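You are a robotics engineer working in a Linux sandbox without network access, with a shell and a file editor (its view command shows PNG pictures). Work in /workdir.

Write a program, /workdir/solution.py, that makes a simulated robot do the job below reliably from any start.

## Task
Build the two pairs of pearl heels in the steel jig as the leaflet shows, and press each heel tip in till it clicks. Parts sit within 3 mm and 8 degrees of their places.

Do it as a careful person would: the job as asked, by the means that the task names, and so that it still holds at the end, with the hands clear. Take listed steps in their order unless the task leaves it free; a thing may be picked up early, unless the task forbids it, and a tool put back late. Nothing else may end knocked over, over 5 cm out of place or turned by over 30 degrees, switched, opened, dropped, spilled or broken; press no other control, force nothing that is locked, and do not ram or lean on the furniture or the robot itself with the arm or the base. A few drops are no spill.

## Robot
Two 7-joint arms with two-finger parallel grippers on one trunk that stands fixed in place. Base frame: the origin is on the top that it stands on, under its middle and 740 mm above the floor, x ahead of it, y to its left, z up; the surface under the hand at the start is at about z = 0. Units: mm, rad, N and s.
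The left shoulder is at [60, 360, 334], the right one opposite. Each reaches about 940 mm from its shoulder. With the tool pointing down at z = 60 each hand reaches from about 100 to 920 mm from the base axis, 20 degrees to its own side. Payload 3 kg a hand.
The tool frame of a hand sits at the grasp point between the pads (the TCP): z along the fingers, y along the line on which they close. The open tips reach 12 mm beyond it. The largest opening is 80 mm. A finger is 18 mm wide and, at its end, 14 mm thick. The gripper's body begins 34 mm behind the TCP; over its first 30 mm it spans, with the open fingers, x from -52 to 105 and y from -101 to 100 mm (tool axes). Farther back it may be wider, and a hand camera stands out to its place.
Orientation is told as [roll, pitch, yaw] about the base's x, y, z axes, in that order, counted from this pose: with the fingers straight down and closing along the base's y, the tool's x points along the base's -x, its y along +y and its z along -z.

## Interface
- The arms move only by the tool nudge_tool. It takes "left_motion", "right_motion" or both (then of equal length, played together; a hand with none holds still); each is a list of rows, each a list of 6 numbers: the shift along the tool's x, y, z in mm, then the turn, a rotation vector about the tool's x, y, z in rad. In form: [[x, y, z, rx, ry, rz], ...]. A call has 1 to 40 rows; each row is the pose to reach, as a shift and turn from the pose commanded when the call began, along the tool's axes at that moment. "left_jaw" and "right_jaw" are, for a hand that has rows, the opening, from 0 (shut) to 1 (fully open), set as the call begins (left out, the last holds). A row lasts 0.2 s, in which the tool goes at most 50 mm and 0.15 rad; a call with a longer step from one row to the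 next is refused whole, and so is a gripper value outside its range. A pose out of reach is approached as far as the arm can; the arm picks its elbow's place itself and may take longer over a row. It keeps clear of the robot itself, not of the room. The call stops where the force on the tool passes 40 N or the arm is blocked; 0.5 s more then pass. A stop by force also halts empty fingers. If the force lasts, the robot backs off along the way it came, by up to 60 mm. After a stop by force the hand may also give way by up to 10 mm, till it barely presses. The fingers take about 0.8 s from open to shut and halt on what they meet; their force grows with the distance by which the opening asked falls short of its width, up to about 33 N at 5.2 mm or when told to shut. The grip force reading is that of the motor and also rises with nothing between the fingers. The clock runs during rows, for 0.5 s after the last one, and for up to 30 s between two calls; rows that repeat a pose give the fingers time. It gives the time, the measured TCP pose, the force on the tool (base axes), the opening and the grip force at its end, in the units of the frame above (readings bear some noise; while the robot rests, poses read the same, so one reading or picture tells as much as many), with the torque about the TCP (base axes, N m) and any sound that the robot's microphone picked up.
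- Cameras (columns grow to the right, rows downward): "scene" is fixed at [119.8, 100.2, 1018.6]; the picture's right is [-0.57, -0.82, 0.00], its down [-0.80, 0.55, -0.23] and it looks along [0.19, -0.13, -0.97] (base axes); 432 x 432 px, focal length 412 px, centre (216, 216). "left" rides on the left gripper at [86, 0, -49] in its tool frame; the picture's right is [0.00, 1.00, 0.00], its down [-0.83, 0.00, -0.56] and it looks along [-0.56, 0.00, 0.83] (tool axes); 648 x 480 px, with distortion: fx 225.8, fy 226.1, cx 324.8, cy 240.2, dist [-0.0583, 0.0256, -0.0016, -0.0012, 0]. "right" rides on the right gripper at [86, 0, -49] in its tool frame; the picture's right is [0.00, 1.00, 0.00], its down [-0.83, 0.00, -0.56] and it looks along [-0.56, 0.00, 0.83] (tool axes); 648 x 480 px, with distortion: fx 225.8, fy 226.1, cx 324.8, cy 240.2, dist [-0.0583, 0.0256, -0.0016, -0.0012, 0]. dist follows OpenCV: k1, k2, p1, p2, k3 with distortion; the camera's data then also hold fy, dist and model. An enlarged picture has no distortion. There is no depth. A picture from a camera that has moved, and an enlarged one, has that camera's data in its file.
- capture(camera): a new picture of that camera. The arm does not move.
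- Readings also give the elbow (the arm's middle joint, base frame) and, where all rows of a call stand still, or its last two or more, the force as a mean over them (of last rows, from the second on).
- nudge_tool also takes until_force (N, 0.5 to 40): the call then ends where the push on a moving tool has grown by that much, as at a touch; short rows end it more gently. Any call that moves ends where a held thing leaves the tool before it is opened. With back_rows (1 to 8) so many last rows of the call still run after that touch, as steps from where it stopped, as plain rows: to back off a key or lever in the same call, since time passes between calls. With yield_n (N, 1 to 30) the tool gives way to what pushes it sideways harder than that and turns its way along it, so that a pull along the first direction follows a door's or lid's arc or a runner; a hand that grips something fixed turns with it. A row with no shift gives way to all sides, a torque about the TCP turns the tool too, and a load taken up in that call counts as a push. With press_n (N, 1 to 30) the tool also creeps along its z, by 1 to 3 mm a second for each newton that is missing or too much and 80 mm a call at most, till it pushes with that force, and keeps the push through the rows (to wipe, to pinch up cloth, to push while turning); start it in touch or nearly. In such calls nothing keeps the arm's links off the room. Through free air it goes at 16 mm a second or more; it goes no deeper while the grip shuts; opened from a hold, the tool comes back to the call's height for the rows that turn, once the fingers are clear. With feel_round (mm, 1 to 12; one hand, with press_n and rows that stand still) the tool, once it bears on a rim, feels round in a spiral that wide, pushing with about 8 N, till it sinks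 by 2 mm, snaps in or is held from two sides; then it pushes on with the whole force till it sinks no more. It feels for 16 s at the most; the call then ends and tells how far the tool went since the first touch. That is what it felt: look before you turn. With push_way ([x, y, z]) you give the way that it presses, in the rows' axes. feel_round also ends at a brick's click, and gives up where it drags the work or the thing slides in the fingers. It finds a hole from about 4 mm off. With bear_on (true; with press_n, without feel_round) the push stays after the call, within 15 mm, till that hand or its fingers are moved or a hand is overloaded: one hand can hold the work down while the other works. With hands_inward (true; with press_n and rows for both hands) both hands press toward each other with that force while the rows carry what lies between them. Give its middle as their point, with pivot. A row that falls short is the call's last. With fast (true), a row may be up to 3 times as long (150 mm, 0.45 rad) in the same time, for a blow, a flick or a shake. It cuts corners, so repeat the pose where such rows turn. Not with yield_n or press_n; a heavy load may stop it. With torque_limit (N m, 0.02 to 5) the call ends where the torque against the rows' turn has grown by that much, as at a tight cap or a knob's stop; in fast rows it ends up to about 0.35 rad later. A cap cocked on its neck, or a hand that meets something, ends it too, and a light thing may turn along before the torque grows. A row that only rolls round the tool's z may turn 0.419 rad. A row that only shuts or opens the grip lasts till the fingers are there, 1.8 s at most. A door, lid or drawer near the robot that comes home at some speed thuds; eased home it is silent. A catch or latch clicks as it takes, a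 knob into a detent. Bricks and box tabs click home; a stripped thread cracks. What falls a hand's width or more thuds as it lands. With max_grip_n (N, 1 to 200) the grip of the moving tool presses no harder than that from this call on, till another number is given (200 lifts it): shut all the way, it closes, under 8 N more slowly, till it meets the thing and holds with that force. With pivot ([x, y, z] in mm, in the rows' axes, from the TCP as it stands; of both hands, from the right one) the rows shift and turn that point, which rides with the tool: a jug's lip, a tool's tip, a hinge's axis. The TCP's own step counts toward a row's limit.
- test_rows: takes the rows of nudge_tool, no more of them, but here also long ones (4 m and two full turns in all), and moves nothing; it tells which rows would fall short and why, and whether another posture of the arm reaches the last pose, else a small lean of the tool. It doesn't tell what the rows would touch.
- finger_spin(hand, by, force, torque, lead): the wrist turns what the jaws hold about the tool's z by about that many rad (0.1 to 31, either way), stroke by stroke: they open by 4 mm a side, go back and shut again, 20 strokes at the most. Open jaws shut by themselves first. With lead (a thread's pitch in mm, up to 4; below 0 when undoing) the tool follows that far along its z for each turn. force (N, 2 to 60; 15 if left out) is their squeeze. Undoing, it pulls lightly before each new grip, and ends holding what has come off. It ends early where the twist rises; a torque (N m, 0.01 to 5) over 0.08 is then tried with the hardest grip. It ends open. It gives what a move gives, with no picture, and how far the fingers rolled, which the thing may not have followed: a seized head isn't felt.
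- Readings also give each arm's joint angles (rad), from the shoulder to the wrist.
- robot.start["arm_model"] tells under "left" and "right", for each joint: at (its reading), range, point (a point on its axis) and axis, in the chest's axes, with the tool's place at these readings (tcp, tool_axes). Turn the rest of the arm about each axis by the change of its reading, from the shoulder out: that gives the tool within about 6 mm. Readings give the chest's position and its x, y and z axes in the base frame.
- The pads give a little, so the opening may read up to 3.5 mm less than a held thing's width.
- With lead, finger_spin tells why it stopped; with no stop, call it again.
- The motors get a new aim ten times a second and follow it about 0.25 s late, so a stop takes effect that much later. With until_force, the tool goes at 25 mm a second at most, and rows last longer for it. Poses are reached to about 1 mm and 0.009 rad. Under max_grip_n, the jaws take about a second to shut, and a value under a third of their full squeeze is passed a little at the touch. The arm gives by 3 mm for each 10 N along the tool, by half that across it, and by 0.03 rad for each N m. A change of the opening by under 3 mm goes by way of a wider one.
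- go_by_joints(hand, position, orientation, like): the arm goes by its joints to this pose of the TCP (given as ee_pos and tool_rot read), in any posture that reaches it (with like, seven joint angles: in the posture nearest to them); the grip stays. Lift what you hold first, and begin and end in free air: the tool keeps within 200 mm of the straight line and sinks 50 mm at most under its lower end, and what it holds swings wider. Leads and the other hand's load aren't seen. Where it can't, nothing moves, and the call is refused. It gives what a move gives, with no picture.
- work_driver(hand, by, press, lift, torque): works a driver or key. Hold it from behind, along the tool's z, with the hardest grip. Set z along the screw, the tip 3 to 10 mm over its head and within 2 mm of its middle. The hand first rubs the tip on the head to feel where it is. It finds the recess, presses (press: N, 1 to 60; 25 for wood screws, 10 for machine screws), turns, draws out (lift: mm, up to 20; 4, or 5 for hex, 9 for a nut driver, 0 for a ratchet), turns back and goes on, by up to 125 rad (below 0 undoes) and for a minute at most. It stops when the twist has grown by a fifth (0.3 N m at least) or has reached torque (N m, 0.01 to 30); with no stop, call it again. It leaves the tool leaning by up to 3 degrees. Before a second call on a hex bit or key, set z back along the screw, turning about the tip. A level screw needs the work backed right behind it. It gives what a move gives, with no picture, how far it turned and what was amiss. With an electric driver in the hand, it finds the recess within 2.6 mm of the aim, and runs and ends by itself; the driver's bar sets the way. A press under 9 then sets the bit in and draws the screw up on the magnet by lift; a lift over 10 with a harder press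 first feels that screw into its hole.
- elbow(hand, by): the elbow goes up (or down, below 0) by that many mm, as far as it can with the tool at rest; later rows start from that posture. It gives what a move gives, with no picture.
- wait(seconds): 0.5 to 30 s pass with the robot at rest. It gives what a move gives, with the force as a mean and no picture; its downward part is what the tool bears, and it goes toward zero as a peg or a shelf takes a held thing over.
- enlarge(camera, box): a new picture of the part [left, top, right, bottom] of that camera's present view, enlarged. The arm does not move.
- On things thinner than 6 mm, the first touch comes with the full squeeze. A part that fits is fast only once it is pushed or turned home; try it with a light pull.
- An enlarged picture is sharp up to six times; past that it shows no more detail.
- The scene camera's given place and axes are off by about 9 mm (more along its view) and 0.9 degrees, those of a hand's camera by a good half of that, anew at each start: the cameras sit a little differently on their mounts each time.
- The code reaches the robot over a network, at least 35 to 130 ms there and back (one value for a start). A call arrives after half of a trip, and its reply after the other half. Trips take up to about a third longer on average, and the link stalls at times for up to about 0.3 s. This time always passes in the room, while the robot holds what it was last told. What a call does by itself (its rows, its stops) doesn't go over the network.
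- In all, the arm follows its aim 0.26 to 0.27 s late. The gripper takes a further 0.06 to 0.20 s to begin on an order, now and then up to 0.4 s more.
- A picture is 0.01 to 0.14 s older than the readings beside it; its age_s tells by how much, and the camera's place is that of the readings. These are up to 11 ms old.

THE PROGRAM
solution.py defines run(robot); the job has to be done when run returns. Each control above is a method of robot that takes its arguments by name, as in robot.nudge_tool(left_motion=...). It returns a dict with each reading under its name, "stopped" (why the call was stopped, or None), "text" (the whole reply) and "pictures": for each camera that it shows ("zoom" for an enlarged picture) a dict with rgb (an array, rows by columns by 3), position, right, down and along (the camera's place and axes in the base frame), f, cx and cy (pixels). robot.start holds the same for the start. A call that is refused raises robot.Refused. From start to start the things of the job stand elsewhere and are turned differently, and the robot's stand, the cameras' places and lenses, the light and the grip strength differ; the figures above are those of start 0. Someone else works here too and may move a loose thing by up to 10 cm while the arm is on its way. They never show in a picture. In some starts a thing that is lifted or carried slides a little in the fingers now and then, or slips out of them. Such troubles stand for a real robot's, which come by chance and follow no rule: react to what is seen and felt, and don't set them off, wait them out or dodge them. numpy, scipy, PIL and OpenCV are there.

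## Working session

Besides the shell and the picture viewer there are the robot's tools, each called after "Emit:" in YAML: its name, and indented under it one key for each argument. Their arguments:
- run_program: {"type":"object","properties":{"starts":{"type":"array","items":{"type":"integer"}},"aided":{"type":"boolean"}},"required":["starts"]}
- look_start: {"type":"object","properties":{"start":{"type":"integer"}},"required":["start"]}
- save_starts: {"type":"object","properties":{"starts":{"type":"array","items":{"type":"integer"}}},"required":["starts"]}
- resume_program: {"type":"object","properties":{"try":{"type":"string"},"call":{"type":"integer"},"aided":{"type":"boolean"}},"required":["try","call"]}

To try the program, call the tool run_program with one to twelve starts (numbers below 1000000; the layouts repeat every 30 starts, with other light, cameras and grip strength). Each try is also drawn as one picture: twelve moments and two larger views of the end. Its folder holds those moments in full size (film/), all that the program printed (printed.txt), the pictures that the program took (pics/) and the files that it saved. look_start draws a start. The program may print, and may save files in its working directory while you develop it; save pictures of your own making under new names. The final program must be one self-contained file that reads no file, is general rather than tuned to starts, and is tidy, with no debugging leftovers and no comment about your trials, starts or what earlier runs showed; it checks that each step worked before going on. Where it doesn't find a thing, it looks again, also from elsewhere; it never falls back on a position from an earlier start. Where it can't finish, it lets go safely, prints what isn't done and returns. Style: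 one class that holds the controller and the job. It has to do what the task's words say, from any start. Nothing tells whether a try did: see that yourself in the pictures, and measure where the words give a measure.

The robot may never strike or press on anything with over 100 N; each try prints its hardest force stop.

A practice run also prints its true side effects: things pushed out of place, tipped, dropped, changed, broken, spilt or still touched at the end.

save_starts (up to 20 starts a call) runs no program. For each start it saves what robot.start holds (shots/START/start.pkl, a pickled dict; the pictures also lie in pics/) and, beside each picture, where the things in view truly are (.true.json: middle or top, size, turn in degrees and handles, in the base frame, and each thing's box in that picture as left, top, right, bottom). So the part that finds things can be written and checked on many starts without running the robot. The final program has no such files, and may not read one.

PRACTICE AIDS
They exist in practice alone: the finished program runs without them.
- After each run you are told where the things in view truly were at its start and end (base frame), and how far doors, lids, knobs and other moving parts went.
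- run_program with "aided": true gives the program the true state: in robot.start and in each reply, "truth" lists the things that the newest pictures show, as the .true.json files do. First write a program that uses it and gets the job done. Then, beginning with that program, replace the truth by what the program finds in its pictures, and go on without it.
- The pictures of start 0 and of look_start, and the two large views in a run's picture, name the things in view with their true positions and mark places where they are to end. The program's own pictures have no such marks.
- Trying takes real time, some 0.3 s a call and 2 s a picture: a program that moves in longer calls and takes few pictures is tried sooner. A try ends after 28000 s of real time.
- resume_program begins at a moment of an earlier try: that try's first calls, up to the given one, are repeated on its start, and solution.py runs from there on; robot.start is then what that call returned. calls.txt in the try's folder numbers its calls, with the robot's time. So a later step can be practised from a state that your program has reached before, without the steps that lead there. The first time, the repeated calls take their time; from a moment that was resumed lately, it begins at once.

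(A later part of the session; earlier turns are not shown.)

```bash
cd /workdir; cat src/50_core.py; cat w/e2.py w/e7.py w/spy.py
```

```text
class Setback(Exception):
    """A step did not work as planned."""


class HeelBuilder:
    """Controls both arms and does the job."""

    def __init__(self, robot):
        self.robot, self.reading = robot, robot.start
        chest = frame(self.reading['chest position'], np.transpose(self.reading['chest axes']))
        self.arms = {hand: make_arm(self.reading['arm_model'][hand], chest) for hand in HANDS}
        self.columns = np.vstack([np.c_[arm.centre, arm.radius][arm.link == 0] for arm in self.arms.values()])
        self.aim = {hand: self.tool(hand) for hand in HANDS}
        self.lens = {hand: self.reading['pictures'][hand] for hand in HANDS}
        self.mount = {hand: inverse(self.tool(hand)) @ camera_pose(self.lens[hand]) for hand in HANDS}
        self.mat = {}
        self.jig = None
        self.things = []
        self.blemishes = []
        self.barred = {hand: [] for hand in HANDS}
        self.held = None
        self.hand = None
        self.steps = leaflet_steps()

    # ------------------------------------------------------------ readings and moves

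    def tool(self, hand):
        return frame(self.reading[f'{hand}_ee_pos'], tool_axes(*self.reading[f'{hand}_tool_rot']))

    def joints(self, hand):
        return np.array(self.reading[f'{hand}_joint angles'], float)

    def opening(self, hand):
        return float(self.reading[f'{hand}_width'])

    def rows(self, hand, poses):
        steps = inverse(self.aim[hand]) @ poses
        return np.c_[steps[:, :3, 3], turn_vector(steps[:, :3, :3])].tolist()

    def note(self, hand, reading, aim):
        """Take in the reply to a move. Returns why it stopped early, or None."""
        self.reading = reading
        self.aim[hand] = self.tool(hand) if reading['stopped'] else aim
        if self.held and abs(self.opening(self.hand) - self.held.width) > 3:
            self.held.width, self.held.grip_known = self.opening(self.hand), False
            raise Setback(f'the {self.held.kind} has slipped')
        return reading['stopped']

    def nudge(self, hand, poses, opening=None, **options):
        """Run the tool through the poses. Returns why it stopped early, or None."""
        if opening is not None:
            options[f'{hand}_jaw'] = float(np.clip(opening / WIDE_OPEN, 0, 1))
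        for first in range(0, len(poses), 40):
            chunk = np.array(poses[first:first + 40])
            if self.note(hand, self.robot.nudge_tool(**{f'{hand}_motion': self.rows(hand, chunk)}, **options), chunk[-1]):
                return self.reading['stopped']
        return None

    def glide(self, hand, goal, stride=25.0, opening=None, **options):
        """Move the tool in a straight line, `stride` mm a row."""
        return self.nudge(hand, line_of_poses(self.aim[hand], goal, stride), opening, **options)

    def approach(self, hand, tool, way, distances, key=(0, 0, 0)):
        """Close in on a pose in short steps. Returns the aim for it that makes up for the arm's error at a key point."""
        errors = []
        for distance in distances:
            aim = shifted(tool, -np.mean(errors, 0)) if errors else tool
            if self.glide(hand, shifted(aim, way * distance), 2.5 if errors else 5, until_force=8):
                break
            errors.append((self.tool(hand) - self.aim[hand])[:3] @ np.r_[key, 1])
        if not errors:
            raise Setback('the hand met something on its way down')
        return shifted(tool, -np.mean(errors[-3:], 0))

    def rise(self, hand, height=150.0):
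        """Draw the hand up to that height, out of whatever it is in. Empty fingers then open, out of the camera's way."""
        start, way = self.aim[hand], way_up(self.aim[hand])
        length = (height - start[2, 3]) / way[2]
        if length > 1:
            self.nudge(hand, [shifted(start, way * min(rise, length)) for rise in np.r_[3, 8, np.arange(16, length + 20, 20)]])
        if not self.held and self.opening(hand) < WIDE_OPEN - 5:
            self.set_fingers(hand, WIDE_OPEN)

    def set_fingers(self, hand, opening):
        return self.nudge(hand, [self.aim[hand]], opening)

    def reaches(self, hand, poses):
        """Whether the arm could follow straight lines through these poses."""
        reply = self.robot.test_rows(**{f'{hand}_motion': self.rows(hand, np.array(poses))})
        return f'{hand} hand would fall short' not in reply['text']

    # ------------------------------------------------------------ postures and routes

    def kit_solids(self, without=None):
        things = [thing for thing in self.things if thing is not without and thing is not self.held]
        return fixtures(self.jig) + [solid for thing in things for solid in solids_of(thing.kind, thing.pose)]

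    def solids(self):
        return self.kit_solids() + surroundings(self.jig)

    def robot_gaps(self, hand, joints, other_joints=None):
        """For each posture, the smallest gap of the arm to itself, the trunk and the other arm."""
        other = HANDS[hand == 'left']
        centres, radii, links = robot_balls(self.arms[hand], joints)
        others, other_radii, _ = robot_balls(self.arms[other], self.joints(other) if other_joints is None else other_joints)
        fixed, fixed_radii = np.vstack([others[0], TRUNK_BALLS[:, :3]]), np.r_[other_radii, TRUNK_BALLS[:, 3]]
        return np.minimum(ball_gaps(centres[:, links >= 2], radii[links >= 2], fixed, fixed_radii),
                          ball_gaps(centres[:, links >= 6], radii[links >= 6], centres[:, links <= 2], radii[links <= 2]))

    def hand_gaps(self, tools, opening, grip=None):
        """For each tool pose, the smallest gap of the hand and its load to the room and to wherever parts may lie."""
        balls = np.vstack([HAND_BALLS, finger_balls(opening)])
        if self.held:
            load = balls_of(self.held.kind)
            balls = np.vstack([balls, np.c_[carry(self.held.grip, load[:, :3]), load[:, 3]]])
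        bench = box(self.jig, (-400, -540, 0), (200, 540, 70))
        return room_gaps(self.solids() + [bench], carry(tools, balls[:, :3]), balls[:, 3])

    def arm_gaps(self, hand, joints):
        arm = self.arms[hand]
        return room_gaps(self.solids(), arm_balls(arm, joints)[0][:, arm.link >= 3], arm.radius[arm.link >= 3])

    def postures(self, hand, tools, other_joints=None, lift=None):
        """The best joint angles for each tool pose, and their cost; it is infinite where none is clear.

        With `lift`, the angles are those of the pose shifted by it, and both poses have to be clear.
        """
        arm, count = self.arms[hand], len(tools)
        best, costs = np.zeros((count, 7)), np.full(count, np.inf)
        stages = [tools] if lift is None else [tools, shifted(tools, lift)]
        for swivel in (0.0, 0.8, -0.8):
            left = np.flatnonzero((costs > 0.4) & (np.linalg.norm(tools[:, :3, 3] - WRIST * tools[:, :3, 2] - arm.points[1], axis=1) < 800))
            if not len(left):
                break
            joints, cost = joint_seeds(arm, tools[left], swivel), 0
            for stage in stages:
                joints, solved = solve_joints(arm, stage[left], joints)
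                gaps = np.minimum(self.robot_gaps(hand, joints, other_joints), self.arm_gaps(hand, joints) - 15)
                cost = np.maximum(cost, np.where(solved & (gaps > LEAST_GAP), strain(arm, joints) + 6 * np.maximum(1 - gaps / 40, 0) ** 2, np.inf))
            better = cost < costs[left]
            best[left[better]], costs[left[better]] = joints[better], cost[better]
        for pose in self.barred[hand]:
            alike = np.einsum('nij,ij->n', tools[:, :3, :3], pose[:3, :3]) > 1 + 2 * np.cos(0.4)
            near = np.linalg.norm(tools[:, :3, 3] - pose[:3, 3], axis=1) < 45
            costs[near] += np.where(alike[near], np.inf, 0.8)
        return best, costs

    def route(self, hand, goal):
        """Postures that lead to the goal's by clear, straight moves of the joints; None where there is no way."""
        arm, start, opening = self.arms[hand], self.joints(hand), self.opening(hand)

        def gaps(joints):
            room = np.minimum(self.hand_gaps(tool_pose(arm, joints), opening), self.arm_gaps(hand, joints))
            return np.c_[room, self.robot_gaps(hand, joints)]

        wanted = np.minimum(gaps(np.array([start, goal])).min(0) - 3, (25, 20))
        nodes = np.array([start, goal])
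        if (gaps(joint_line(arm, start, goal)) < wanted).any():
            vias = via_postures(arm, start, goal)
            nodes = np.vstack([nodes, vias[(gaps(vias) > wanted + 5).all(1)]])
        spans = np.linalg.norm((nodes[:, None] - nodes) * JOINT_WEIGHTS, axis=2) + 0.3
        queue, came_from, checks = [(0.0, 0.0, 0, 0)], {}, 0
        while queue and checks < 400:
            _, cost, node, parent = heapq.heappop(queue)
            if node in came_from:
                continue
            checks += 1
            if node and len(nodes) > 2 and (gaps(joint_line(arm, nodes[parent], nodes[node])) < wanted).any():
                continue
            came_from[node] = parent
            if node == 1:
                path = [1]
                while path[0]:
                    path.insert(0, came_from[path[0]])
                return [joints for a, b in zip(path, path[1:]) for joints in short_legs(arm, nodes[a], nodes[b])]
            for other in set(range(len(nodes))) - set(came_from):
                total = cost + spans[node, other]
                heapq.heappush(queue, (total + 1.5 * spans[other, 1], total, other, node))
        return None

    def swing_to(self, hand, joints, pose):
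        """Move the joints straight to a posture with that tool pose. Tells whether the arm got there.

        Near the other arm such a move may be refused; the tool is then led along the same way.
        """
        angles = Rotation.from_matrix(pose[:3, :3] @ TOOL_DOWN).as_euler('xyz')
        try:
            reading = self.robot.go_by_joints(hand=hand, position=pose[:3, 3].tolist(), orientation=angles.tolist(),
                                              like=joints.tolist())
            return self.note(hand, reading, pose) is None
        except self.robot.Refused:
            arm = self.arms[hand]
            marks = [self.aim[hand], *tool_pose(arm, np.linspace(self.joints(hand), joints, 9)[1:-1]), pose]
            if not self.reaches(hand, marks[1:]):
                return False
            stopped = self.nudge(hand, np.vstack([line_of_poses(a, b, 25) for a, b in zip(marks, marks[1:])]))
            log('led', stopped, (self.tool(hand) - pose)[:3, 3], self.joints(hand) - joints)
            return not stopped and np.linalg.norm((self.tool(hand) - pose)[:3, 3]) < 6

    def travel(self, hand, joints, goal=None):
        """Go through free air to a posture; `goal` is the exact tool pose wanted there. Tells whether it got there."""
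        legs = self.route(hand, joints)
        if legs is None:
            return False
        poses = tool_pose(self.arms[hand], np.array(legs))
        if goal is not None:
            poses[-1] = goal
        return all(self.swing_to(hand, leg, pose) for leg, pose in zip(legs, poses))

    def travel_to_best(self, hand, tools, costs):
        """Go to the cheapest of these tool poses that can be reached. Returns its index, or None."""
        joints, effort = self.postures(hand, tools)
        costs = costs + effort + 0.15 * np.linalg.norm((joints - self.joints(hand)) * JOINT_WEIGHTS, axis=1)
        costs[self.hand_gaps(tools, self.opening(hand)) < 15] = np.inf
        for k in np.argsort(costs)[:5]:
            if np.isfinite(costs[k]):
                if self.travel(hand, joints[k], tools[k]):
                    return k
                self.barred[hand].append(tools[k])
        return None

    def use(self, hand):
        """Make way for a hand: park the other arm, high and leaning back."""
        other = HANDS[hand == 'left']
        if abs(self.joints(other) - PARKED).max() > 0.3 and not self.travel(other, PARKED):
            raise Setback(f'the {other} arm cannot be parked')
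        self.hand = hand

    # ------------------------------------------------------------ sight

    def look(self, hand, point, radius):
        """An enlarged picture of the hand's camera that shows `radius` mm round a point."""
        lens, tool = self.lens[hand], self.tool(hand)
        rows, columns = lens['rgb'].shape[:2]
        local = carry(inverse(tool @ self.mount[hand]), np.array([point], float))[0]
        slope = local[:2] / max(local[2], 10)
        square = min(slope @ slope, 2.0)
        middle = (lens['cx'], lens['cy']) + lens['f'] * slope * (1 + lens['dist'][0] * square + lens['dist'][1] * square ** 2)
        half = np.array([columns, rows]) * np.clip(lens['f'] * radius * np.sqrt(1 + square) / max(local[2], 10) / rows, 1 / 12, 0.45)
        middle = np.clip(middle, half, (columns, rows) - half)
        picture = self.robot.enlarge(camera=hand, box=np.r_[middle - half, middle + half].astype(int).tolist())['pictures']['zoom']
        return make_view(picture, tool @ self.mount[hand], tool, self.opening(hand))

    def stand_over(self, hand, point, distance, side=UP, yaw=None, spread=0.35):
        """Bring the hand's camera to that distance from a point, on the given side of it or near that side."""
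        sides = sphere_directions(400)
        sides = np.vstack([unit(side), sides[angle_between(sides, side) < spread]])
        yaws = np.arange(12) * np.pi / 6 if yaw is None else yaw + np.array([0, -0.3, 0.3])
        tools = np.array([viewing_pose(self.mount[hand], point, one * distance, angle) for one in sides for angle in yaws])
        costs = np.repeat(3 * angle_between(sides, side), len(yaws)) + 0.8 * angle_between(tools[:, :3, 2], -UP) ** 2
        return self.travel_to_best(hand, tools, costs) is not None

    def calibrate(self, hand):
        """Find how the hand's camera sits on the tool, and the jig's exact pose."""
        heading = np.arctan2(*(self.jig[:3, 3] - self.arms[hand].base)[1::-1])
        views, seen_at = [], []
        for y, yaw, side in CALIBRATION_VIEWS:
            point = carry(self.jig, np.array([(0, y, POCKET_RIM)]))[0]
            if self.stand_over(hand, point, 200, turn(UP * heading) @ side, heading + yaw, 0.3):
                view = self.look(hand, point * 0.4 + (self.jig[:3, 3] + UP * POCKET_RIM) * 0.6, 125)
                pose = locate_jig(view)
                if pose is not None:
                    views.append(view)
                    seen_at.append(pose)
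        if len(views) >= 3:
            mount, jig, quality = calibrate(views, *rough_calibration(views, seen_at, self.mount[hand]), (2.5, 1.5, 0.8, 0.5, 0.4))
            log('calibrate', hand, len(views), quality, mount[:3, 3])
            if quality > 0.6:
                self.mount[hand], self.jig, self.mat[hand] = mount, jig, mat_colour(views)
_ready = HeelBuilder.get_ready
def get_ready(b):
    if b.jig is None:
        _ready(b)
        for t in b.things: log(t.kind, t.colour, t.pose[:3, 3], t.pose[:3, 2], '%.2f' % t.trust)
        checkpoint(b, 'ready')
HeelBuilder.get_ready = get_ready
_carry_out = HeelBuilder.carry_out
def carry_out(b, step):
    if not step.done:
        _carry_out(b, step); checkpoint(b, 'done %d' % b.steps.index(step) if 0 else 'done'); save_views(b) if 0 else None
HeelBuilder.carry_out = carry_out
def run(robot):
    b = builder(robot)
    try:
        b.build()
    except Exception:
        log(traceback.format_exc()); print(traceback.format_exc()[-300:])
    checkpoint(b, 'end'); save_views(b)
RNG = None
DROPPED = set()
_put = HeelBuilder.put
def put(b, step):
    global RNG
    if RNG is None: RNG = np.random.default_rng(int(abs(b.jig[1, 3]) * 100))
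    k = [i for i, s in enumerate(b.steps) if s is step][0]
    if k not in DROPPED and k in DROP_STEPS:
        DROPPED.add(k); hand = b.hand
        plan = b.best_placing(hand, step, b.held, b.held.grip, b.joints(hand))
        share = RNG.choice([0, 0.4, 0.7, 1.0])
        if share == 1.0: b.hover(hand, plan)
        goal = b.aim[hand].copy()
        if share < 1:
            goal[:3, 3] += share * (plan.hover[:3, 3] - goal[:3, 3]); goal[2, 3] = max(goal[2, 3], 170 if share else 0)
        tilt = RNG.choice([0, 0.6]) if step.kind in ('block', 'tip') else 0
        tilted = shifted(goal @ frame(rotation=turn(np.array([tilt, 0, 0]))), UP * 40 * (tilt > 0))
        for g in (tilted, goal):
            if b.reaches(hand, [g]): b.glide(hand, g); break
        log('DROP', step.kind, share, tilt, b.tool(hand)[:3, 3])
        b.robot.nudge_tool(**{f'{hand}_motion': [[0] * 6] * 2, f'{hand}_jaw': min((b.opening(hand) + 12) / 80, 1)})
        b.nudge(hand, [b.aim[hand]], 0)
    return _put(b, step)
HeelBuilder.put = put
DROP_STEPS = (0, 2, 3, 5, 7, 10, 13, 14, 16)


import pickle, time, io, sys, base64, zlib, traceback
np.set_printoptions(precision=2, suppress=True, linewidth=200)
LOGF = open('log.txt', 'w')
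def log(*a): print(*a, file=LOGF, flush=True)
class Spy:
    def __init__(s, robot, n=0):
        s.r, s.start, s.Refused, s.n, s.truth, s.all = robot, robot.start, robot.Refused, n, None, {}
    def __getattr__(s, name):
        def call(**kw):
            s.n += 1
            try: r = getattr(s.r, name)(**kw)
            except s.r.Refused as e:
                log(s.n, name, 'REFUSED', e, {k: (np.round(v, 3).tolist() if k != 'hand' else v) for k, v in kw.items() if 'motion' not in k}); raise
            s.truth = r.get('truth')
            if name == 'test_rows' and 'short' in r['text']: log(s.n, r['text'])
            if name in ('go_by_joints', 'nudge_tool', 'wait'):
                h = kw.get('hand') or ('left' if 'left_motion' in kw else 'right')
                extra = {k: v for k, v in r.items() if k not in ('t', 'text', 'pictures', 'stopped', 'truth') and not k.startswith(('left', 'right', 'chest', 'stopped'))}
                log(' ', s.n, name[:2], h[0], 't', round(r['t']), r[h + '_ee_pos'], r[h + '_tool_rot'], 'F', r[h + '_contact_force'], 'w', r[h + '_width'], r[h + '_finger_force'],
                    {k: (round(v, 2) if isinstance(v, float) else v) for k, v in kw.items() if 'motion' not in k and k not in ('hand', 'position', 'orientation', 'like', 'push_way')} or '', (r['stopped'] or '').replace('the force on the tool changed by as much as was asked', 'FORCE').split(';')[0], extra or '')
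            return r
        return call
def slim(v):
    return Record(**{**vars(v), 'blurs': {}})
VIEWS = []
_look = HeelBuilder.look
def look_and_keep(self, hand, point, radius):
    for old in VIEWS[-6:-5]: pack(old)
    v = _look(self, hand, point, radius); v.n = self.robot.n; v.by = sys._getframe(1).f_code.co_name; v.point = np.array(point)
    v.truth = self.robot.truth; v.held = self.held and (self.held.kind, self.held.grip.copy()); VIEWS.append(v)
    return v
HeelBuilder.look = look_and_keep
def pack(v):
    k = [i for i, w in enumerate(VIEWS) if w is v][0]; v.blurs = {}
    if v.rgb is None: return
    w = slim(v); w.jpg = cv2.imencode('.jpg', v.rgb, [cv2.IMWRITE_JPEG_QUALITY, 95, cv2.IMWRITE_JPEG_SAMPLING_FACTOR, cv2.IMWRITE_JPEG_SAMPLING_FACTOR_444])[1]; w.rgb = None; VIEWS[k] = w
def save_views(b):
    for v in list(VIEWS): pack(v)
    pickle.dump(dict(views=VIEWS, jig=b.jig, mount=b.mount), open('views.pkl', 'wb'))
STATES = {}
def checkpoint(b, tag):
    for t in b.things: t.view = None
    d = {k: v for k, v in vars(b).items() if k not in ('robot', 'reading')}
    d['lens'] = {h: {**l, 'rgb': np.zeros((480, 648, 0))} for h, l in b.lens.items()}
    d['reading'] = {k: v for k, v in b.reading.items() if k not in ('pictures', 'truth', 'arm_model')}
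    STATES[b.robot.n] = pickle.dumps(d); pickle.dump(STATES, open('states.pkl', 'wb'))
    log('== CHECKPOINT', b.robot.n, tag, 'cpu %.0f' % time.process_time())
def builder(robot):
    if RESUME is None: return HeelBuilder(Spy(robot))
    b = HeelBuilder.__new__(HeelBuilder); vars(b).update(pickle.loads(zlib.decompress(base64.b64decode(RESUME[1])))); b.robot = Spy(robot, RESUME[0])
    return b
RESUME = None
```

```bash
cd /workdir; sed -n 1,58p src/25_models.py; cat src/45_grips.py; cat w/dev.py; grep -n "def surroundings" -A14 src/*.py; grep -n "def fixtures" -A16 src/*.py; grep -n "def robot_feet" -A8 src/*.py
```

```text
def straight(start, end, count):
    """Points along a line; the material lies to its left."""
    start, end = np.array(start, float), np.array(end, float)
    way = unit(end - start)
    points = start + (end - start) * ((np.arange(count) + 0.5) / count)[:, None]
    return points, np.tile([way[1], -way[0]], (count, 1)), np.full(count, np.linalg.norm(end - start) / count)


def hollow(y, radius, count, span=np.pi):
    """Points round a hole on the y axis."""
    azimuth = span * (2 * (np.arange(count) + 0.5) / count - 1)
    around = np.c_[np.cos(azimuth), np.sin(azimuth)]
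    return (0, y) + radius * around, -around, np.full(count, 2 * span * radius / count)


def level_edges(*edges):
    """A model out of (outline, z, rise of the two faces' normals, crease, polarity)."""
    table = np.vstack([np.c_[points, np.full(len(points), z), outward, 0 * length, length, np.tile(rest, (len(points), 1))]
                       for (points, outward, length), z, *rest in edges])

    def contour(eye):
        low, high, crease, polarity = table[:, 7:].T
        return edge_points(eye, table[:, :3], table[:, 3:6], low, high, 0 * low, crease > 0) + (polarity, table[:, 6])
    return contour


def jig_model(pockets=POCKET_YS):
    walls = [straight((-30, 116), (-30, -116), 60), straight((30, -116), (30, 116), 60),
             straight((-28, -116), (28, -116), 14), straight((28, 116), (-28, 116), 14)]
    for y in pockets:
        walls += [hollow(y, POCKET_RADIUS, 40, 2.35), straight((-POCKET_FLAT, y - 10), (-POCKET_FLAT, y + 10), 8)]
    label = [straight((-44.2, 108), (-44.2, 8), 24), straight((-32, 8), (-32, 108), 24),
             straight((-44, 8), (-33, 8), 5), straight((-33, 108), (-44, 108), 5)]
    return level_edges(*[(wall, POCKET_RIM, 0, 90, 0, 1) for wall in walls],
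                       *[(wall, POCKET_FLOOR, -1, 1, 1, -1) for wall in walls],
                       *[(side, POCKET_FLOOR - 0.4, 89, 91, 1, 0) for side in label])


def keeper_model():
    x, y, z = KEEPER_HALF
    sides = [straight((-x, y - 8), (-x, 8 - y), 56), straight((x, 8 - y), (x, y - 8), 56),
             straight((8 - x, -y), (x - 8, -y), 10), straight((x - 8, y), (8 - x, y), 10)]
    holes = [hollow(at, 17.1, 32) for at in POCKET_YS]
    eyes = [hollow(at, 4.5, 14) for at in (POST_Y, -POST_Y)]
    return level_edges(*[(edge, z, 0, 90, 1, 0) for edge in sides + holes + eyes],
                       *[(edge, -z, -90, 0, 0, 0) for edge in sides + holes])


MODELS = {kind: partial(part_contour, shape) for kind, shape in SHAPES.items()}
MODELS.update(keeper=keeper_model(), jig=jig_model())


def model_above(kind, height):
    """The model of what shows of a thing over that height."""
    def contour(eye):
        points, across, seen, polarity, length = MODELS[kind](eye)


# ---------------------------------------------------------------- grips and places

def width_of(kind):
    return SHAPES[kind].width if kind in SHAPES else 2 * KEEPER_HALF[0]


def radius_of(kind):
    return max(radius for _, radius in SHAPES[kind].outer)


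def grips(kind, many):
    """Ways to hold a part with the pads parallel to its axis: its poses in the tool's frame, their leans and costs."""
    shape = SHAPES[kind]
    leans, xs = np.radians(np.arange(-180, 180, 5 if many else 15)), [-6, -3, 0, 3, 6] + [-7.5, 7.5] * many
    lean, x, z = (one.ravel() for one in np.meshgrid(leans, xs, (0, 3, 6, 8, 9.5, 10.5)))
    axes = turn(lean[:, None] * (0, 1, 0)) @ TOOL_DOWN
    poses = frame(np.c_[x, 0 * x, z] - np.mean(shape.grip) * axes[:, :, 2], axes)
    line = carry(poses, np.linspace(*shape.grip, 21)[:, None] * UP)
    covered = ((abs(line[..., 0]) < 8.5) & (line[..., 2] > -7) & (line[..., 2] < 11.8)).mean(1)
    lowest = carry(inverse(poses), np.array([(-9.0, 0, 12), (9, 0, 12)]))[..., 2].min(1)
    good = (covered > 0.55) & (lowest > shape.floor - 0.01)
    costs = 3 * (1 - covered) + 1.2 * abs(lean) + 3 * (abs(lean + 0.1) > shape.righting) + 0.06 * abs(x) + 0.03 * z
    costs += hides_lean(CAMERA_PLACE, kind, poses)
    return poses[good], lean[good], costs[good]


def grasps(kind, pose, columns):
    """Tool poses from which a resting part can be taken, cheapest first: tool, cost, lean and spin about the part.

    columns: the balls of the arms' feet. Near them few grasps have room, so more are tried.
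    """
    poses, leans, costs = grips(kind, bool(np.linalg.norm(columns[:, :2] - pose[:2, 3], axis=1).min() < 180))
    level = spun_toward(pose, np.cross(UP, pose[:3, 2]) + (0, 1e-3, 0))
    tools = (level @ spins(24)[:, None] @ inverse(poses)).reshape(-1, 4, 4)
    spin, index = np.divmod(np.arange(len(tools)), len(poses))
    tilt, bank = angle_between(tools[:, :3, 2], -UP), abs(tools[:, 2, 1])
    gaps = hull_gaps(tools, columns)
    costs = costs[index] + 0.5 * tilt + 1.2 * tilt ** 2 + 2 * bank + 0.15 * np.maximum(20 - gaps, 0)
    if kind == 'block':
        costs += 0.6 * np.maximum(tools[:, :3, 0] @ pose[:3, 0], 0)
    return [Record(tool=tools[k], cost=costs[k], lean=leans[index[k]], spin=spin[k])
            for k in np.argsort(costs) if tilt[k] < 1.1 and bank[k] < 0.45 and gaps[k] > LEAST_GAP]


def keeper_grasps(thing, jig):
    """Grasps across the keeper, with the hand leaning away from the leaflet."""
    level = thing.pose @ spins(2)[int(thing.pose[:3, 0] @ jig[:3, 0] < 0)]
    plans = []
    for lean in (0.0, 0.06, 0.09, 0.12, 0.15):
        for opening in (58, 62, 66):
            for y in (0, -58, 58):
                for spin, yaw in enumerate((np.pi / 2, -np.pi / 2)):
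                    axes = turn((0, -lean, 0)) @ tool_axes(yaw=yaw)
                    far_tip = np.array([KEEPER_HALF[0] + 3, y, max(lean * 20 - 5.5, MAT_TOP + 2 + lean * 80 - level[2, 3])])
                    tool = level @ frame(far_tip - axes @ (0, np.sign(axes[0, 1]) * opening / 2, 12), axes)
                    plans.append(Record(tool=tool, opening=opening, lean=lean, spin=(spin, y, opening),
                                        cost=2 * lean + abs(y) / 58 + (opening - 58) / 12))
    return plans


def fingertip_poses(point):
    """Poses of the open hand in which the lowest edge of one finger rests on a point."""
    yaw, pitch, side = (one.ravel() for one in np.meshgrid(
        np.arange(36) * np.pi / 18, (1.0, 0.9, 0.8, 0.65, 0.4, 0, -0.3, -0.45), (1, -1)))
    axes = Rotation.from_euler('yz', np.c_[pitch, yaw]).as_matrix() @ TOOL_DOWN
    edge = np.c_[-9 * np.sign(pitch), side * (WIDE_OPEN / 2 + 5), np.full(len(yaw), 12)]
    return frame(point - np.einsum('nij,nj->ni', axes, edge), axes)


def way_up(tools):
    """The steepest way out along the pads."""
    return unit(UP - tools[..., :3, 1] * tools[..., 2:3, 1])


def lowest_point(kind):
    return SHAPES[kind].bottom if kind in SHAPES else -KEEPER_HALF[2]


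def placings(kind, target, grip):
    """Tool poses that bring a held thing to a target."""
    return target @ spins({'block': 1, 'keeper': 2}.get(kind, 24)) @ inverse(grip)


def resting_tools(kind, grip):
    """Tool poses that set a held part down over the origin, upright if the hand can lean so far, or else lying."""
    pitches = np.radians(np.arange(-60, 67, 2))
    tools = frame(rotation=turn(pitches[:, None] * (0, 1, 0)) @ TOOL_DOWN)
    parts = tools @ grip
    hand, fingers = ((carry(tools, balls[:, :3])[..., 2] - balls[:, 3]).min(1) for balls in (HAND_BALLS, finger_balls(0)))
    heights = np.maximum(resting_height(kind, parts[:, :3, 2]) - parts[:, 2, 3], 1 - fingers)
    rises = abs(parts[:, 2, 2]) if kind in ('ring', 'pearl') else parts[:, 2, 2]
    stands = rises > {'block': 0.72, 'tip': 0.999}.get(kind, 0)
    costs = np.where(stands, np.arccos(np.clip(rises, 0, 1)), 1.5 + abs(rises + 0.3 * (kind == 'block')))
    k = np.argmin(costs + 0.2 * abs(pitches) + np.maximum(6 - hand - heights, 0))
    return spins(12) @ shifted(tools[k], UP * heights[k] - middle_of(kind, parts[k]) * (1, 1, 0))


def leaflet_steps():
    """The places of the parts, in the leaflet's order. entry: how far over its place a part first meets its seat."""
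    def place(kind, colour, y, bottom, entry):
        return Record(kind=kind, colour=colour, y=y, height=bottom - lowest_point(kind), entry=entry, thing=None, done=False)

    shoulder, mouth = POCKET_FLOOR + SHOULDER, POCKET_FLOOR + TUBE_TOP
    heels = list(zip(POCKET_YS, ('pink', 'pink', 'silver', 'silver')))
    steps = [place('block', colour, y, POCKET_FLOOR, POCKET_RIM - POCKET_FLOOR) for y, colour in heels]
    steps.append(place('keeper', 'blue', 0, POST_SHOULDER, POST_TOP - POST_SHOULDER))
    stacks = {'pink': (('ring', 'gold', 0), ('pearl', 'white', 7.5)), 'silver': (('pearl', 'grey', 0), ('ring', 'silver', 26))}
    for layer in (0, 1):
        for y, heel in heels:
            kind, colour, rise = stacks[heel][layer]
            steps.append(place(kind, colour, y, shoulder + rise, mouth - shoulder - rise))
    return steps + [place('tip', 'black', y, mouth - PIN_LENGTH, PIN_LENGTH) for y in POCKET_YS]
src/40_arm.py:208:def surroundings(jig):
src/40_arm.py-209-    """The back of the leaflet, the wall and the bench beside the mat."""
src/40_arm.py-210-    return [box(jig, (262, -232, 0), (370, 204, 262)),
src/40_arm.py-211-            box(jig, (370, -1500, 0), (900, 1500, 1500)), box(jig, (30, 540, 0), (400, 1500, 230)),
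src/40_arm.py-212-            box(jig, (-400, 500, 0), (400, 1500, 15))]
src/40_arm.py-213-
src/40_arm.py-214-
src/40_arm.py-215-def line_of_poses(start, goal, stride):
src/40_arm.py-216-    """Poses along a straight move, the start left out."""
src/40_arm.py-217-    shift, spin = goal[:3, 3] - start[:3, 3], turn_vector(goal[:3, :3] @ start[:3, :3].T)
src/40_arm.py-218-    count = int(np.ceil(max(np.linalg.norm(shift) / stride, np.linalg.norm(spin) / 0.1, 1)))
src/40_arm.py-219-    shares = np.arange(1, count + 1)[:, None] / count
src/40_arm.py-220-    return frame(start[:3, 3] + shares * shift, turn(shares * spin) @ start[:3, :3])
src/40_arm.py-221-
src/40_arm.py-222-
src/40_arm.py:187:def fixtures(jig):
src/40_arm.py-188-    """What stands fixed on the mat and behind it: jig, tip rack, pegs, the keeper's spacers and the leaflet."""
src/40_arm.py-189-    leaflet = jig @ frame((170, -14, 0), turn((0, 0.35, 0)))
src/40_arm.py-190-    solids = [box(jig, (-46, -150, 0), (36, 150, POCKET_FLOOR)), box(jig, (-30, -116, 0), (30, 116, POCKET_RIM)),
src/40_arm.py-191-              box(jig, (-122, -95, 0), (-98, 95, 21)), box(leaflet, (0, -218, 0), (12, 218, 285))]
src/40_arm.py-192-    for y in (POST_Y, -POST_Y):
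src/40_arm.py-193-        solids += [cylinder(jig @ frame((0, y, 0)), 8, 0, POST_SHOULDER), cylinder(jig @ frame((0, y, 0)), 4, 0, POST_TOP),
src/40_arm.py-194-                   box(jig, (95, np.sign(y) * 112 - 5, 0), (135, np.sign(y) * 112 + 5, SPACER_TOP))]
src/40_arm.py-195-    return solids + [cylinder(jig @ frame((-105, y, 0)), 3.2, 0, 17) for y in (-280, -210, 210, 280)]
src/40_arm.py-196-
src/40_arm.py-197-
src/40_arm.py-198-def robot_feet(arms):
src/40_arm.py-199-    return [cylinder(np.eye(4), 52, 0, 20), cylinder(np.eye(4), 42, 0, 400)] + [
src/40_arm.py-200-        solid for arm in arms for solid in (cylinder(frame(arm.base), 73, 0, 30), cylinder(frame(arm.base), 60, 0, 200),
src/40_arm.py-201-                                            box(frame(arm.base), (-150, -95, 0), (20, 95, 20)))]
src/40_arm.py-202-
src/40_arm.py-203-
src/40_arm.py:198:def robot_feet(arms):
src/40_arm.py-199-    return [cylinder(np.eye(4), 52, 0, 20), cylinder(np.eye(4), 42, 0, 400)] + [
src/40_arm.py-200-        solid for arm in arms for solid in (cylinder(frame(arm.base), 73, 0, 30), cylinder(frame(arm.base), 60, 0, 200),
src/40_arm.py-201-                                            box(frame(arm.base), (-150, -95, 0), (20, 95, 20)))]
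src/40_arm.py-202-
src/40_arm.py-203-
src/40_arm.py-204-def mat_solid(jig):
src/40_arm.py-205-    return box(jig, np.r_[-MAT_HALF, 0], np.r_[MAT_HALF, MAT_TOP])
src/40_arm.py-206-cat: w/dev.py: No such file or directory
```

```bash
cd /workdir; grep -n -E "^(DROP|SETBACK|drag|second|== CHECK|take)" runs/026_start17/log.txt | cut -c1-170 | tail -40; echo; grep -n -E "^(DROP|SETBACK|drag|second|== CHECK|take)" runs/026_start5/log.txt | cut -c1-200 | tail -30
```

```text
2300:second pearl [241.21 -70.14  36.38] [-1.   -0.   -0.06] trust 0.47 share 0.23 sup 0.47 -0.02
2302:second pearl [237.35  78.85  36.24] [0.99 0.   0.15] trust 0.47 share 0.26 sup 0.45 0.10
2305:second pearl [237.35  78.85  36.24] [0.99 0.   0.15] trust 0.47 share 0.26 sup 0.32 0.13
2323:second pearl [240.54 -60.09  35.91] [-0.99  0.   -0.1 ] trust 0.45 share 0.22 sup 0.44 -0.01
2325:second pearl [240.54 -60.09  35.91] [-0.99  0.   -0.1 ] trust 0.45 share 0.22 sup 0.44 -0.00
2327:second pearl [236.98  85.48  35.91] [0.98 0.   0.19] trust 0.38 share 0.19 sup 0.38 0.15
2330:second pearl [236.98  85.48  35.91] [0.98 0.   0.19] trust 0.38 share 0.24 sup 0.39 0.07
2347:second pearl [240.32  71.31  35.98] [0.   0.78 0.62] trust 0.42 share 0.22 sup 0.41 0.01
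2349:second pearl [240.32  71.31  35.98] [0.   0.78 0.62] trust 0.42 share 0.21 sup 0.40 -0.03
2362:second pearl [243.   -70.45  36.14] [-1.   -0.    0.04] trust 0.46 share 0.24 sup 0.42 -0.00
2364:second pearl [243.   -70.45  36.14] [-1.   -0.    0.04] trust 0.46 share 0.23 sup 0.30 -0.03
2379:second pearl [237.51 -70.57  35.92] [0.99 0.   0.14] trust 0.46 share 0.26 sup 0.43 0.12
2381:second pearl [237.51 -70.57  35.92] [0.99 0.   0.14] trust 0.46 share 0.27 sup 0.44 0.12
2383:second pearl [237.49  78.71  36.1 ] [0.99 0.   0.14] trust 0.47 share 0.27 sup 0.44 0.12
2385:second pearl [237.49  78.71  36.1 ] [0.99 0.   0.14] trust 0.47 share 0.25 sup 0.44 0.12
2397:second pearl [235.42  88.05  36.79] [0.97 0.01 0.24] trust 0.46 share 0.28 sup 0.23 0.35
2399:second pearl [235.42  88.05  36.79] [0.97 0.01 0.24] trust 0.46 share 0.31 sup 0.24 0.39
2414:SETBACK no grey pearl is found
2439:second pearl [241.19 -70.28  36.25] [-1.    0.   -0.06] trust 0.47 share 0.22 sup 0.34 -0.00
2441:second pearl [241.19 -70.28  36.25] [-1.    0.   -0.06] trust 0.47 share 0.23 sup 0.47 -0.02
2443:second pearl [237.88  78.48  36.66] [0.99 0.   0.15] trust 0.48 share 0.26 sup 0.45 0.10
2446:second pearl [237.88  78.48  36.66] [0.99 0.   0.15] trust 0.48 share 0.26 sup 0.45 0.13
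2464:second pearl [236.65 -59.65  36.25] [ 0.98 -0.    0.19] trust 0.45 share 0.16 sup 0.28 0.05
2466:second pearl [236.65 -59.65  36.25] [ 0.98 -0.    0.19] trust 0.45 share 0.26 sup 0.29 0.09
2483:second ring [351.54 -82.57  48.6 ] [-0.3  -0.16  0.94] trust 0.51 share 0.33 sup 0.38 0.37
2485:second ring [351.54 -82.57  48.6 ] [-0.3  -0.16  0.94] trust 0.51 share 0.30 sup 0.40 0.31
2488:second pearl [235.38  68.99  35.94] [0.97 0.   0.23] trust 0.44 share 0.26 sup 0.30 0.11
2490:second pearl [235.38  68.99  35.94] [0.97 0.   0.23] trust 0.44 share 0.17 sup 0.42 0.10
2503:second pearl [242.55 -70.21  36.11] [-1.   -0.    0.04] trust 0.39 share 0.23 sup 0.43 -0.00
2505:second pearl [242.55 -70.21  36.11] [-1.   -0.    0.04] trust 0.39 share 0.23 sup 0.30 -0.02
2520:second pearl [236.94  78.62  36.28] [ 0.99 -0.    0.14] trust 0.40 share 0.18 sup 0.31 0.11
2522:second pearl [236.94  78.62  36.28] [ 0.99 -0.    0.14] trust 0.40 share 0.27 sup 0.31 0.13
2535:second pearl [238.59 -57.8   35.94] [0.97 0.   0.26] trust 0.45 share 0.16 sup 0.43 0.06
2538:second pearl [238.59 -57.8   35.94] [0.97 0.   0.26] trust 0.45 share 0.24 sup 0.43 0.07
2541:second pearl [235.27  87.99  36.8 ] [0.97 0.01 0.24] trust 0.45 share 0.28 sup 0.22 0.35
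2543:second pearl [235.27  87.99  36.8 ] [0.97 0.01 0.24] trust 0.45 share 0.28 sup 0.24 0.34
2559:second pearl [237.11 -80.08  35.98] [0.   0.99 0.14] trust 0.41 share 0.17 sup 0.46 0.01
2561:second pearl [237.11 -80.08  35.98] [0.   0.99 0.14] trust 0.41 share 0.15 sup 0.46 0.03
2562:SETBACK no grey pearl is found
2565:== CHECKPOINT 6789 end cpu 6527

792:take tip black trust 0.59 sup 0.40 [ 353.31 -234.91   17.7 ] [0.07 0.02 0.19] [-1.    0.   -0.04] cost 5.76 True
800:== CHECKPOINT 997 taken cpu 398
834:== CHECKPOINT 1029 done cpu 399
835:drag 4.626893650591583 right [ 11.65 -43.47   0.  ] [-0.1  -0.28 -0.96] [263.7   51.14  18.31] [143.5]
849:== CHECKPOINT 1046 taken cpu 415
851:== CHECKPOINT 1054 taken cpu 429
852:drag 3.69030264698565 right [11.65 43.47  0.  ] [ 0.  0. -1.] [268.28  55.55  17.05] [206.19]
863:== CHECKPOINT 1068 taken cpu 444
865:== CHECKPOINT 1075 taken cpu 460
869:take tip black trust 0.69 sup 0.41 [264.43  73.33  14.57] [-0.31  0.05  0.62] [ 0.01 -0.   -1.  ] cost 9.06 True
885:== CHECKPOINT 1100 taken cpu 475
887:== CHECKPOINT 1103 taken cpu 479
892:take tip black trust 0.67 sup 0.71 [344.2  287.7   14.78] [ 0.19 -0.04  0.22] [-0.  0. -1.] cost 6.43 True
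908:== CHECKPOINT 1131 taken cpu 491
912:take tip black trust 0.72 sup 0.37 [353.03 246.41  17.18] [ 0.06 -0.09  0.01] [-0.86 -0.5   0.  ] cost 4.61 True
920:== CHECKPOINT 1146 taken cpu 494
924:DROP tip 1.0 0.6 [345.  -81.1 167.8]
927:SETBACK the tip has slipped
936:== CHECKPOINT 1166 taken cpu 501
937:drag 0.8437693795481845 left [ 31.82 -31.82   0.  ] [ 0.  0. -1.] [ 406.05 -115.76   17.15] [175.66]
960:second tip [318.84  63.84  29.29] [-1.    0.    0.08] trust 0.51 share 0.32 sup 0.55 -0.06
962:second tip [318.84  63.84  29.29] [-1.    0.    0.08] trust 0.51 share 0.23 sup 0.31 -0.07
966:== CHECKPOINT 1221 taken cpu 530
968:== CHECKPOINT 1225 taken cpu 535
969:drag 0.8437689222612433 left [11.65 43.47  0.  ] [ 0.  0. -1.] [ 411.14 -121.1    18.3 ] [220.88]
974:SETBACK the black tip is no longer there
977:== CHECKPOINT 1239 taken cpu 551
978:drag 0.8437601811282878 right [11.65 43.47  0.  ] [ 0.  0. -1.] [ 410.71 -121.3    17.7 ] [261.9]
991:== CHECKPOINT 1255 taken cpu 563
993:== CHECKPOINT 1256 end cpu 563
```

```bash
cd /workdir; cat py; cat dev.py; ls; sed -n 925,995p runs/026_start5/log.txt | cut -c1-220
```

```text
#!/bin/bash
PYTHONPATH=$PYTHONPATH:/workdir exec python "$@"
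import glob,pickle
exec(''.join(open(f).read() for f in sorted(glob.glob('/workdir/src/*.py'))))
M0=turn([-0.4688,-0.4677,1.5205])
def oldview(z,p,R,off=(-4.32,.49,6.34),rv=(-.0025,.0015,.0042)):
    tool=frame(p,R)
    return Record(rgb=z['rgb'],f=z['f'],centre=np.array([z['cx'],z['cy']])-.5,pose=tool@frame(np.array([86,0,-49.])+off,M0@turn(rv)),tool=None,screens=[],blurs={})
def draw(view,model,pose,im=None,S=1,reach=.3):
    if im is None: im=cv2.resize(view.rgb[:,:,::-1],None,fx=S,fy=S,interpolation=cv2.INTER_CUBIC)
    m=measure(view,model,pose[None],reach)
    for (u,v),o,c in zip((project(view,m.points)+.5)*S-.5,m.offset,m.clarity):
        cv2.circle(im,(int(round(u*16)),int(round(v*16))),22,(0,255,0) if c>.4 and abs(o)<.5*reach else (0,0,255),-1,cv2.LINE_AA,4)
    return im
def grid(ims,n,out,flip=True,scale=1):
    H=max(i.shape[0] for i in ims);W=max(i.shape[1] for i in ims)
    ims=[cv2.copyMakeBorder(np.ascontiguousarray(i[::-1,::-1] if flip else i),0,H-i.shape[0],0,W-i.shape[1],0) for i in ims]
    while len(ims)%n: ims.append(np.zeros_like(ims[0]))
    im=np.vstack([np.hstack(ims[i:i+n]) for i in range(0,len(ims),n)])
    cv2.imwrite(out,im if scale==1 else cv2.resize(im,None,fx=scale,fy=scale,interpolation=cv2.INTER_AREA))
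def load_survey(run):
    d=pickle.load(open(run+'/log.pkl','rb')); S=[v for k,h,v,t in d['log'] if k=='survey']; T={}
    for k,h,v,t in d['log']:
        if t:
            for cam in (t.values() if isinstance(t,dict) else [t]):
                for x in (cam['things'] if isinstance(cam,dict) else cam): T[(x['name'],tuple(x['centre']))]=x
    return d['jig'],S,list(T.values())
def solid_lines(view,solids,im):
    for s in solids:
        m=outline_mask(view,[s],0).astype(np.uint8)
        cv2.drawContours(im,cv2.findContours(m,cv2.RETR_LIST,cv2.CHAIN_APPROX_NONE)[0],-1,(0,255,255),1)
    return im
ARMS=[Record(base=np.array([60.,y,0])) for y in (360,-360)]
KIND={'heel block':'block','crystal ring':'ring','pearl':'pearl','heel tip':'tip','keeper plate':'keeper','heel leaflet':'leaflet'}
def kind_of(name): return [v for k,v in KIND.items() if k in name][:1] and [v for k,v in KIND.items() if k in name][0] or name
def load_views(run):
    d=pickle.load(open(f'runs/{run}/views.pkl','rb'))
    for v in d['views']: v.rgb=cv2.imdecode(v.jpg,1)
    return d
def show(views,out,n=3,scale=1,reach=.35):
    ims=[]
    for v in views:
        im=v.rgb[:,:,::-1].copy()
        for k,p in getattr(v,'fits',[]): im=draw(v,MODELS[k],p,im,reach=reach)
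        im=np.ascontiguousarray(im[::-1,::-1]); cv2.putText(im,'%d %s'%(v.n,v.by),(8,30),0,.9,(255,255,0),2); ims.append(im); v.blurs={}
    grid(ims,n,out,flip=False,scale=scale)
def log(*a): print(*a)
def state(run,n=None):
    S=pickle.load(open(f'runs/{run}/states.pkl','rb')); b=HeelBuilder.__new__(HeelBuilder); vars(b).update(pickle.loads(S[n or max(S)])); return b
np.set_printoptions(precision=2,suppress=True,linewidth=200)
def checkpoint(*a): pass
_state=state
def state(run,n=None):
    b=_state(run,n); st=pickle.load(open('shots/0/start.pkl','rb'))
    for h in HANDS:
        new=make_arm(st['arm_model'][h],frame(st['chest position'],np.transpose(st['chest axes'])))
        b.arms[h]=new
    b.barred={h:[] for h in HANDS}; return b
_state2=state
def state(run,n=None):
    b=_state2(run,n); b.columns=np.vstack([np.c_[arm.centre, arm.radius][arm.link == 0] for arm in b.arms.values()])
    for t in b.things: t.turn_known=True
    return b
ba.py
base.py
dev.py
dv.py
fs.py
gv.py
kin.py
mk.sh
mont.py
pics
prof.py
py
runs
shots
shp.py
solution.py
src
st.py
start0
tile.py
tr.py
v
w
  1152 nu r t 1771 [345.1, -81.5, 168.0] [-1.929, 1.562, 1.813] F [0.5, 0.2, 0.0] w 28.7 0.0 {'right_jaw': 0.36}  
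  1153 nu r t 1772 [345.1, -81.5, 168.0] [-1.921, 1.562, 1.818] F [-0.3, 0.2, 0.0] w 0.0 22.2 {'right_jaw': 0.0}  
SETBACK the tip has slipped
  1154 nu r t 1774 [345.1, -81.5, 167.9] [-1.921, 1.562, 1.82] F [-0.7, -0.2, -0.1] w 80.2 0.3 {'right_jaw': 1.0}  
  1155 go r t 1777 [359.5, -157.1, 199.4] [-0.772, -0.087, 0.705] F [0.2, 0.4, 0.5] w 80.2 0.1   
  1156 go r t 1779 [350.1, -64.8, 189.4] [-0.14, -0.208, -0.045] F [0.1, -0.5, 0.2] w 80.2 0.0   
placed tip share 0.12 [0.15 0.18 5.37] lean 0.001
  1158 go r t 1782 [380.9, -98.5, 185.7] [0.335, -0.066, 0.663] F [-1.0, 0.6, 0.3] w 80.2 0.0   
placed tip share 0.11 [-0.26  0.   -2.98] lean 0.003
  1160 go r t 1785 [394.2, -48.9, 267.6] [0.011, 0.396, 0.525] F [0.9, -0.2, 0.5] w 80.2 0.0   
  1164 go r t 1794 [386.0, -90.3, 135.9] [0.15, 0.14, 2.685] F [0.5, 0.3, 0.4] w 80.2 0.1   
== CHECKPOINT 1166 taken cpu 501
drag 0.8437693795481845 left [ 31.82 -31.82   0.  ] [ 0.  0. -1.] [ 406.05 -115.76   17.15] [175.66]
  1167 go r t 1804 [230.3, -359.8, 559.6] [0.003, 0.004, 0.002] F [-0.6, 0.2, -0.1] w 80.2 0.0   
  1168 go l t 1806 [452.2, 140.5, 438.9] [0.0, 0.002, -0.349] F [-1.0, -0.3, 0.8] w 79.5 0.0   
  1169 go l t 1808 [376.9, -150.2, 148.0] [0.004, 0.003, -0.7] F [-0.3, 0.5, -1.5] w 79.5 0.0   
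  1171 nu l t 1809 [376.9, -150.2, 148.1] [0.002, 0.003, -0.7] F [-0.1, 0.0, 0.2] w 79.5 0.1 {'left_jaw': 1.0}  
  1173 nu l t 1814 [377.7, -150.1, 62.9] [0.004, 0.003, -0.7] F [0.7, 0.4, 0.5] w 79.5 0.1 {'until_force': 8}  
  1174 nu l t 1815 [377.3, -150.8, 51.6] [0.002, 0.003, -0.7] F [0.2, -0.1, -0.2] w 79.5 0.1 {'until_force': 8}  
  1175 nu l t 1816 [377.6, -150.2, 46.2] [0.004, 0.003, -0.7] F [-0.4, -0.3, 0.6] w 79.5 0.0 {'until_force': 8}  
  1176 nu l t 1817 [377.3, -150.0, 41.6] [0.004, 0.003, -0.7] F [0.1, -0.7, 0.7] w 79.5 0.0 {'until_force': 8}  
  1177 nu l t 1819 [377.6, -150.1, 38.7] [0.004, 0.003, -0.7] F [-0.6, -0.1, -0.7] w 79.5 0.1 {'until_force': 3} stopped in row 5 (left hand): FORCE 
  1178 nu l t 1825 [410.1, -182.1, 21.6] [0.0, -0.002, -0.7] F [-0.1, 0.6, 1.6] w 79.5 0.0 {'press_n': 4}  
  1179 nu l t 1827 [408.6, -182.9, 148.5] [0.0, -0.004, -0.7] F [0.3, 0.1, 0.0] w 79.5 0.1   
  1180 go l t 1830 [434.4, -167.0, 277.1] [-0.009, 0.398, -1.051] F [-0.4, -0.4, 0.1] w 79.5 0.0   
  1184 go l t 1836 [433.9, -159.1, 276.7] [-0.009, 0.399, -1.049] F [0.3, -0.1, 0.0] w 79.5 0.0   
  1186 go l t 1841 [377.5, -282.8, 276.7] [-0.01, 0.4, 2.091] F [-0.4, -0.1, 0.1] w 79.5 0.2   
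  1188 go l t 1846 [433.6, 65.3, 276.2] [-0.007, 0.398, -1.051] F [0.4, -0.4, 0.5] w 79.5 0.1   
  1190 go l t 1849 [209.5, -138.4, 277.1] [-0.007, 0.4, -0.529] F [0.9, -0.3, -0.1] w 79.5 0.2   
  1192 go l t 1851 [224.7, -318.0, 274.8] [-0.077, 0.426, -0.04] F [0.7, -0.3, -0.3] w 79.5 0.1   
  1194 go l t 1854 [188.9, 65.3, 276.7] [-0.005, 0.395, -1.052] F [0.0, -0.3, 0.6] w 79.5 0.2   
  1196 go l t 1857 [434.7, 290.2, 276.9] [-0.009, 0.402, -1.051] F [-0.1, 0.8, 0.1] w 79.5 0.0   
  1198 go l t 1860 [258.6, 329.3, 264.9] [0.045, 0.546, 0.032] F [0.8, -0.7, -0.2] w 79.5 0.1   
  1202 go l t 1866 [396.4, 31.8, 236.3] [-0.005, 0.398, 0.52] F [0.1, 0.5, -0.8] w 79.5 0.1   
  1209 go l t 1873 [298.6, 73.5, 185.2] [0.059, -0.1, -1.025] F [0.5, 0.4, -0.4] w 79.5 0.0   
second tip [318.84  63.84  29.29] [-1.    0.    0.08] trust 0.51 share 0.32 sup 0.55 -0.06
  1211 go l t 1877 [307.0, 25.3, 181.7] [0.152, -0.175, 0.576] F [-0.1, 0.7, -0.3] w 79.5 0.1   
second tip [318.84  63.84  29.29] [-1.    0.    0.08] trust 0.51 share 0.23 sup 0.31 -0.07
  1213 go l t 1880 [268.8, -46.4, 237.4] [-0.007, 0.395, -1.051] F [0.1, -0.6, -0.4] w 79.5 0.1   
  1217 go l t 1885 [229.8, 360.0, 559.6] [0.0, 0.007, 0.004] F [0.6, 0.4, 0.0] w 79.5 0.0   
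  1218 go r t 1888 [438.9, -112.2, 271.9] [0.005, 0.304, 0.003] F [0.3, 0.2, 1.2] w 80.2 0.2   
== CHECKPOINT 1221 taken cpu 530
  1222 go r t 1898 [389.7, -95.9, 135.8] [0.148, 0.14, 2.686] F [-0.9, 0.7, 0.4] w 80.2 0.1   
== CHECKPOINT 1225 taken cpu 535
drag 0.8437689222612433 left [11.65 43.47  0.  ] [ 0.  0. -1.] [ 411.14 -121.1    18.3 ] [220.88]
  1226 go r t 1909 [230.1, -359.6, 558.7] [0.003, 0.009, -0.002] F [-0.1, -0.2, 0.4] w 80.2 0.1   
  1227 go l t 1912 [464.4, 140.0, 448.3] [-0.005, 0.001, -1.656] F [0.0, -0.9, 0.7] w 79.5 0.1   
  1228 go l t 1914 [402.9, -165.6, 149.1] [-0.004, 0.002, 2.965] F [-0.4, -0.6, -0.6] w 79.5 0.0   
  1230 nu l t 1915 [403.0, -165.4, 149.2] [-0.004, 0.002, 2.965] F [-0.5, -0.1, -1.2] w 79.5 0.2 {'left_jaw': 1.0}  
SETBACK the black tip is no longer there
  1232 go l t 1918 [375.2, -114.5, 277.5] [-0.005, 0.4, 2.089] F [0.1, 0.0, -0.4] w 79.5 0.0   
  1237 go l t 1929 [396.8, -93.2, 144.1] [0.133, 0.138, 2.686] F [-0.5, -0.8, 0.7] w 79.5 0.0   
== CHECKPOINT 1239 taken cpu 551
drag 0.8437601811282878 right [11.65 43.47  0.  ] [ 0.  0. -1.] [ 410.71 -121.3    17.7 ] [261.9]
  1240 go l t 1942 [456.2, 154.2, 414.7] [0.08, -0.04, -1.824] F [-0.1, -0.7, -0.3] w 79.5 0.1   
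  1241 go l t 1944 [229.8, 359.9, 559.2] [-0.001, 0.005, -0.002] F [0.1, 0.1, -0.5] w 79.5 0.1   
  1242 go r t 1947 [439.4, -86.6, 148.5] [0.002, 0.002, 2.443] F [-0.8, -0.3, 0.4] w 80.2 0.0   
  1244 nu r t 1948 [439.5, -86.5, 148.9] [0.0, 0.002, 2.443] F [-0.7, 0.3, 0.8] w 80.2 0.0 {'right_jaw': 1.0}  
  1246 nu r t 1953 [439.6, -85.9, 63.4] [0.002, 0.002, 2.443] F [0.0, -0.2, -0.9] w 80.2 0.1 {'until_force': 8}  
  1247 nu r t 1954 [439.4, -85.7, 52.8] [0.002, 0.002, 2.443] F [0.8, 0.1, -0.2] w 80.2 0.0 {'until_force': 8}  
  1248 nu r t 1956 [439.2, -86.5, 46.6] [0.002, 0.002, 2.443] F [-0.8, 0.4, -0.4] w 80.2 0.0 {'until_force': 8}  
  1249 nu r t 1957 [439.4, -86.9, 42.1] [0.0, 0.002, 2.443] F [0.0, 0.8, -0.5] w 80.2 0.1 {'until_force': 8}  
  1250 nu r t 1958 [439.1, -86.7, 38.8] [0.002, 0.002, 2.443] F [-1.1, -0.2, 0.8] w 80.2 0.1 {'until_force': 3} stopped in row 5 (right hand): FORCE 
  1251 nu r t 1964 [451.0, -43.3, 35.9] [0.002, 0.002, 2.443] F [-0.8, -0.2, 0.5] w 80.2 0.1 {'press_n': 4}  
  1252 nu r t 1967 [452.2, -44.8, 150.8] [0.0, 0.002, 2.443] F [-1.3, 0.0, -0.2] w 80.2 0.0   
  1253 go r t 1970 [436.7, -67.7, 267.4] [0.005, 0.405, 1.045] F [-0.5, -0.4, -0.5] w 80.2 0.0   
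== CHECKPOINT 1255 taken cpu 563
  1256 go r t 1976 [229.8, -359.8, 559.0] [0.0, 0.009, 0.002] F [-0.6, -0.9, 0.0] w 80.2 0.1   
== CHECKPOINT 1256 end cpu 563
```

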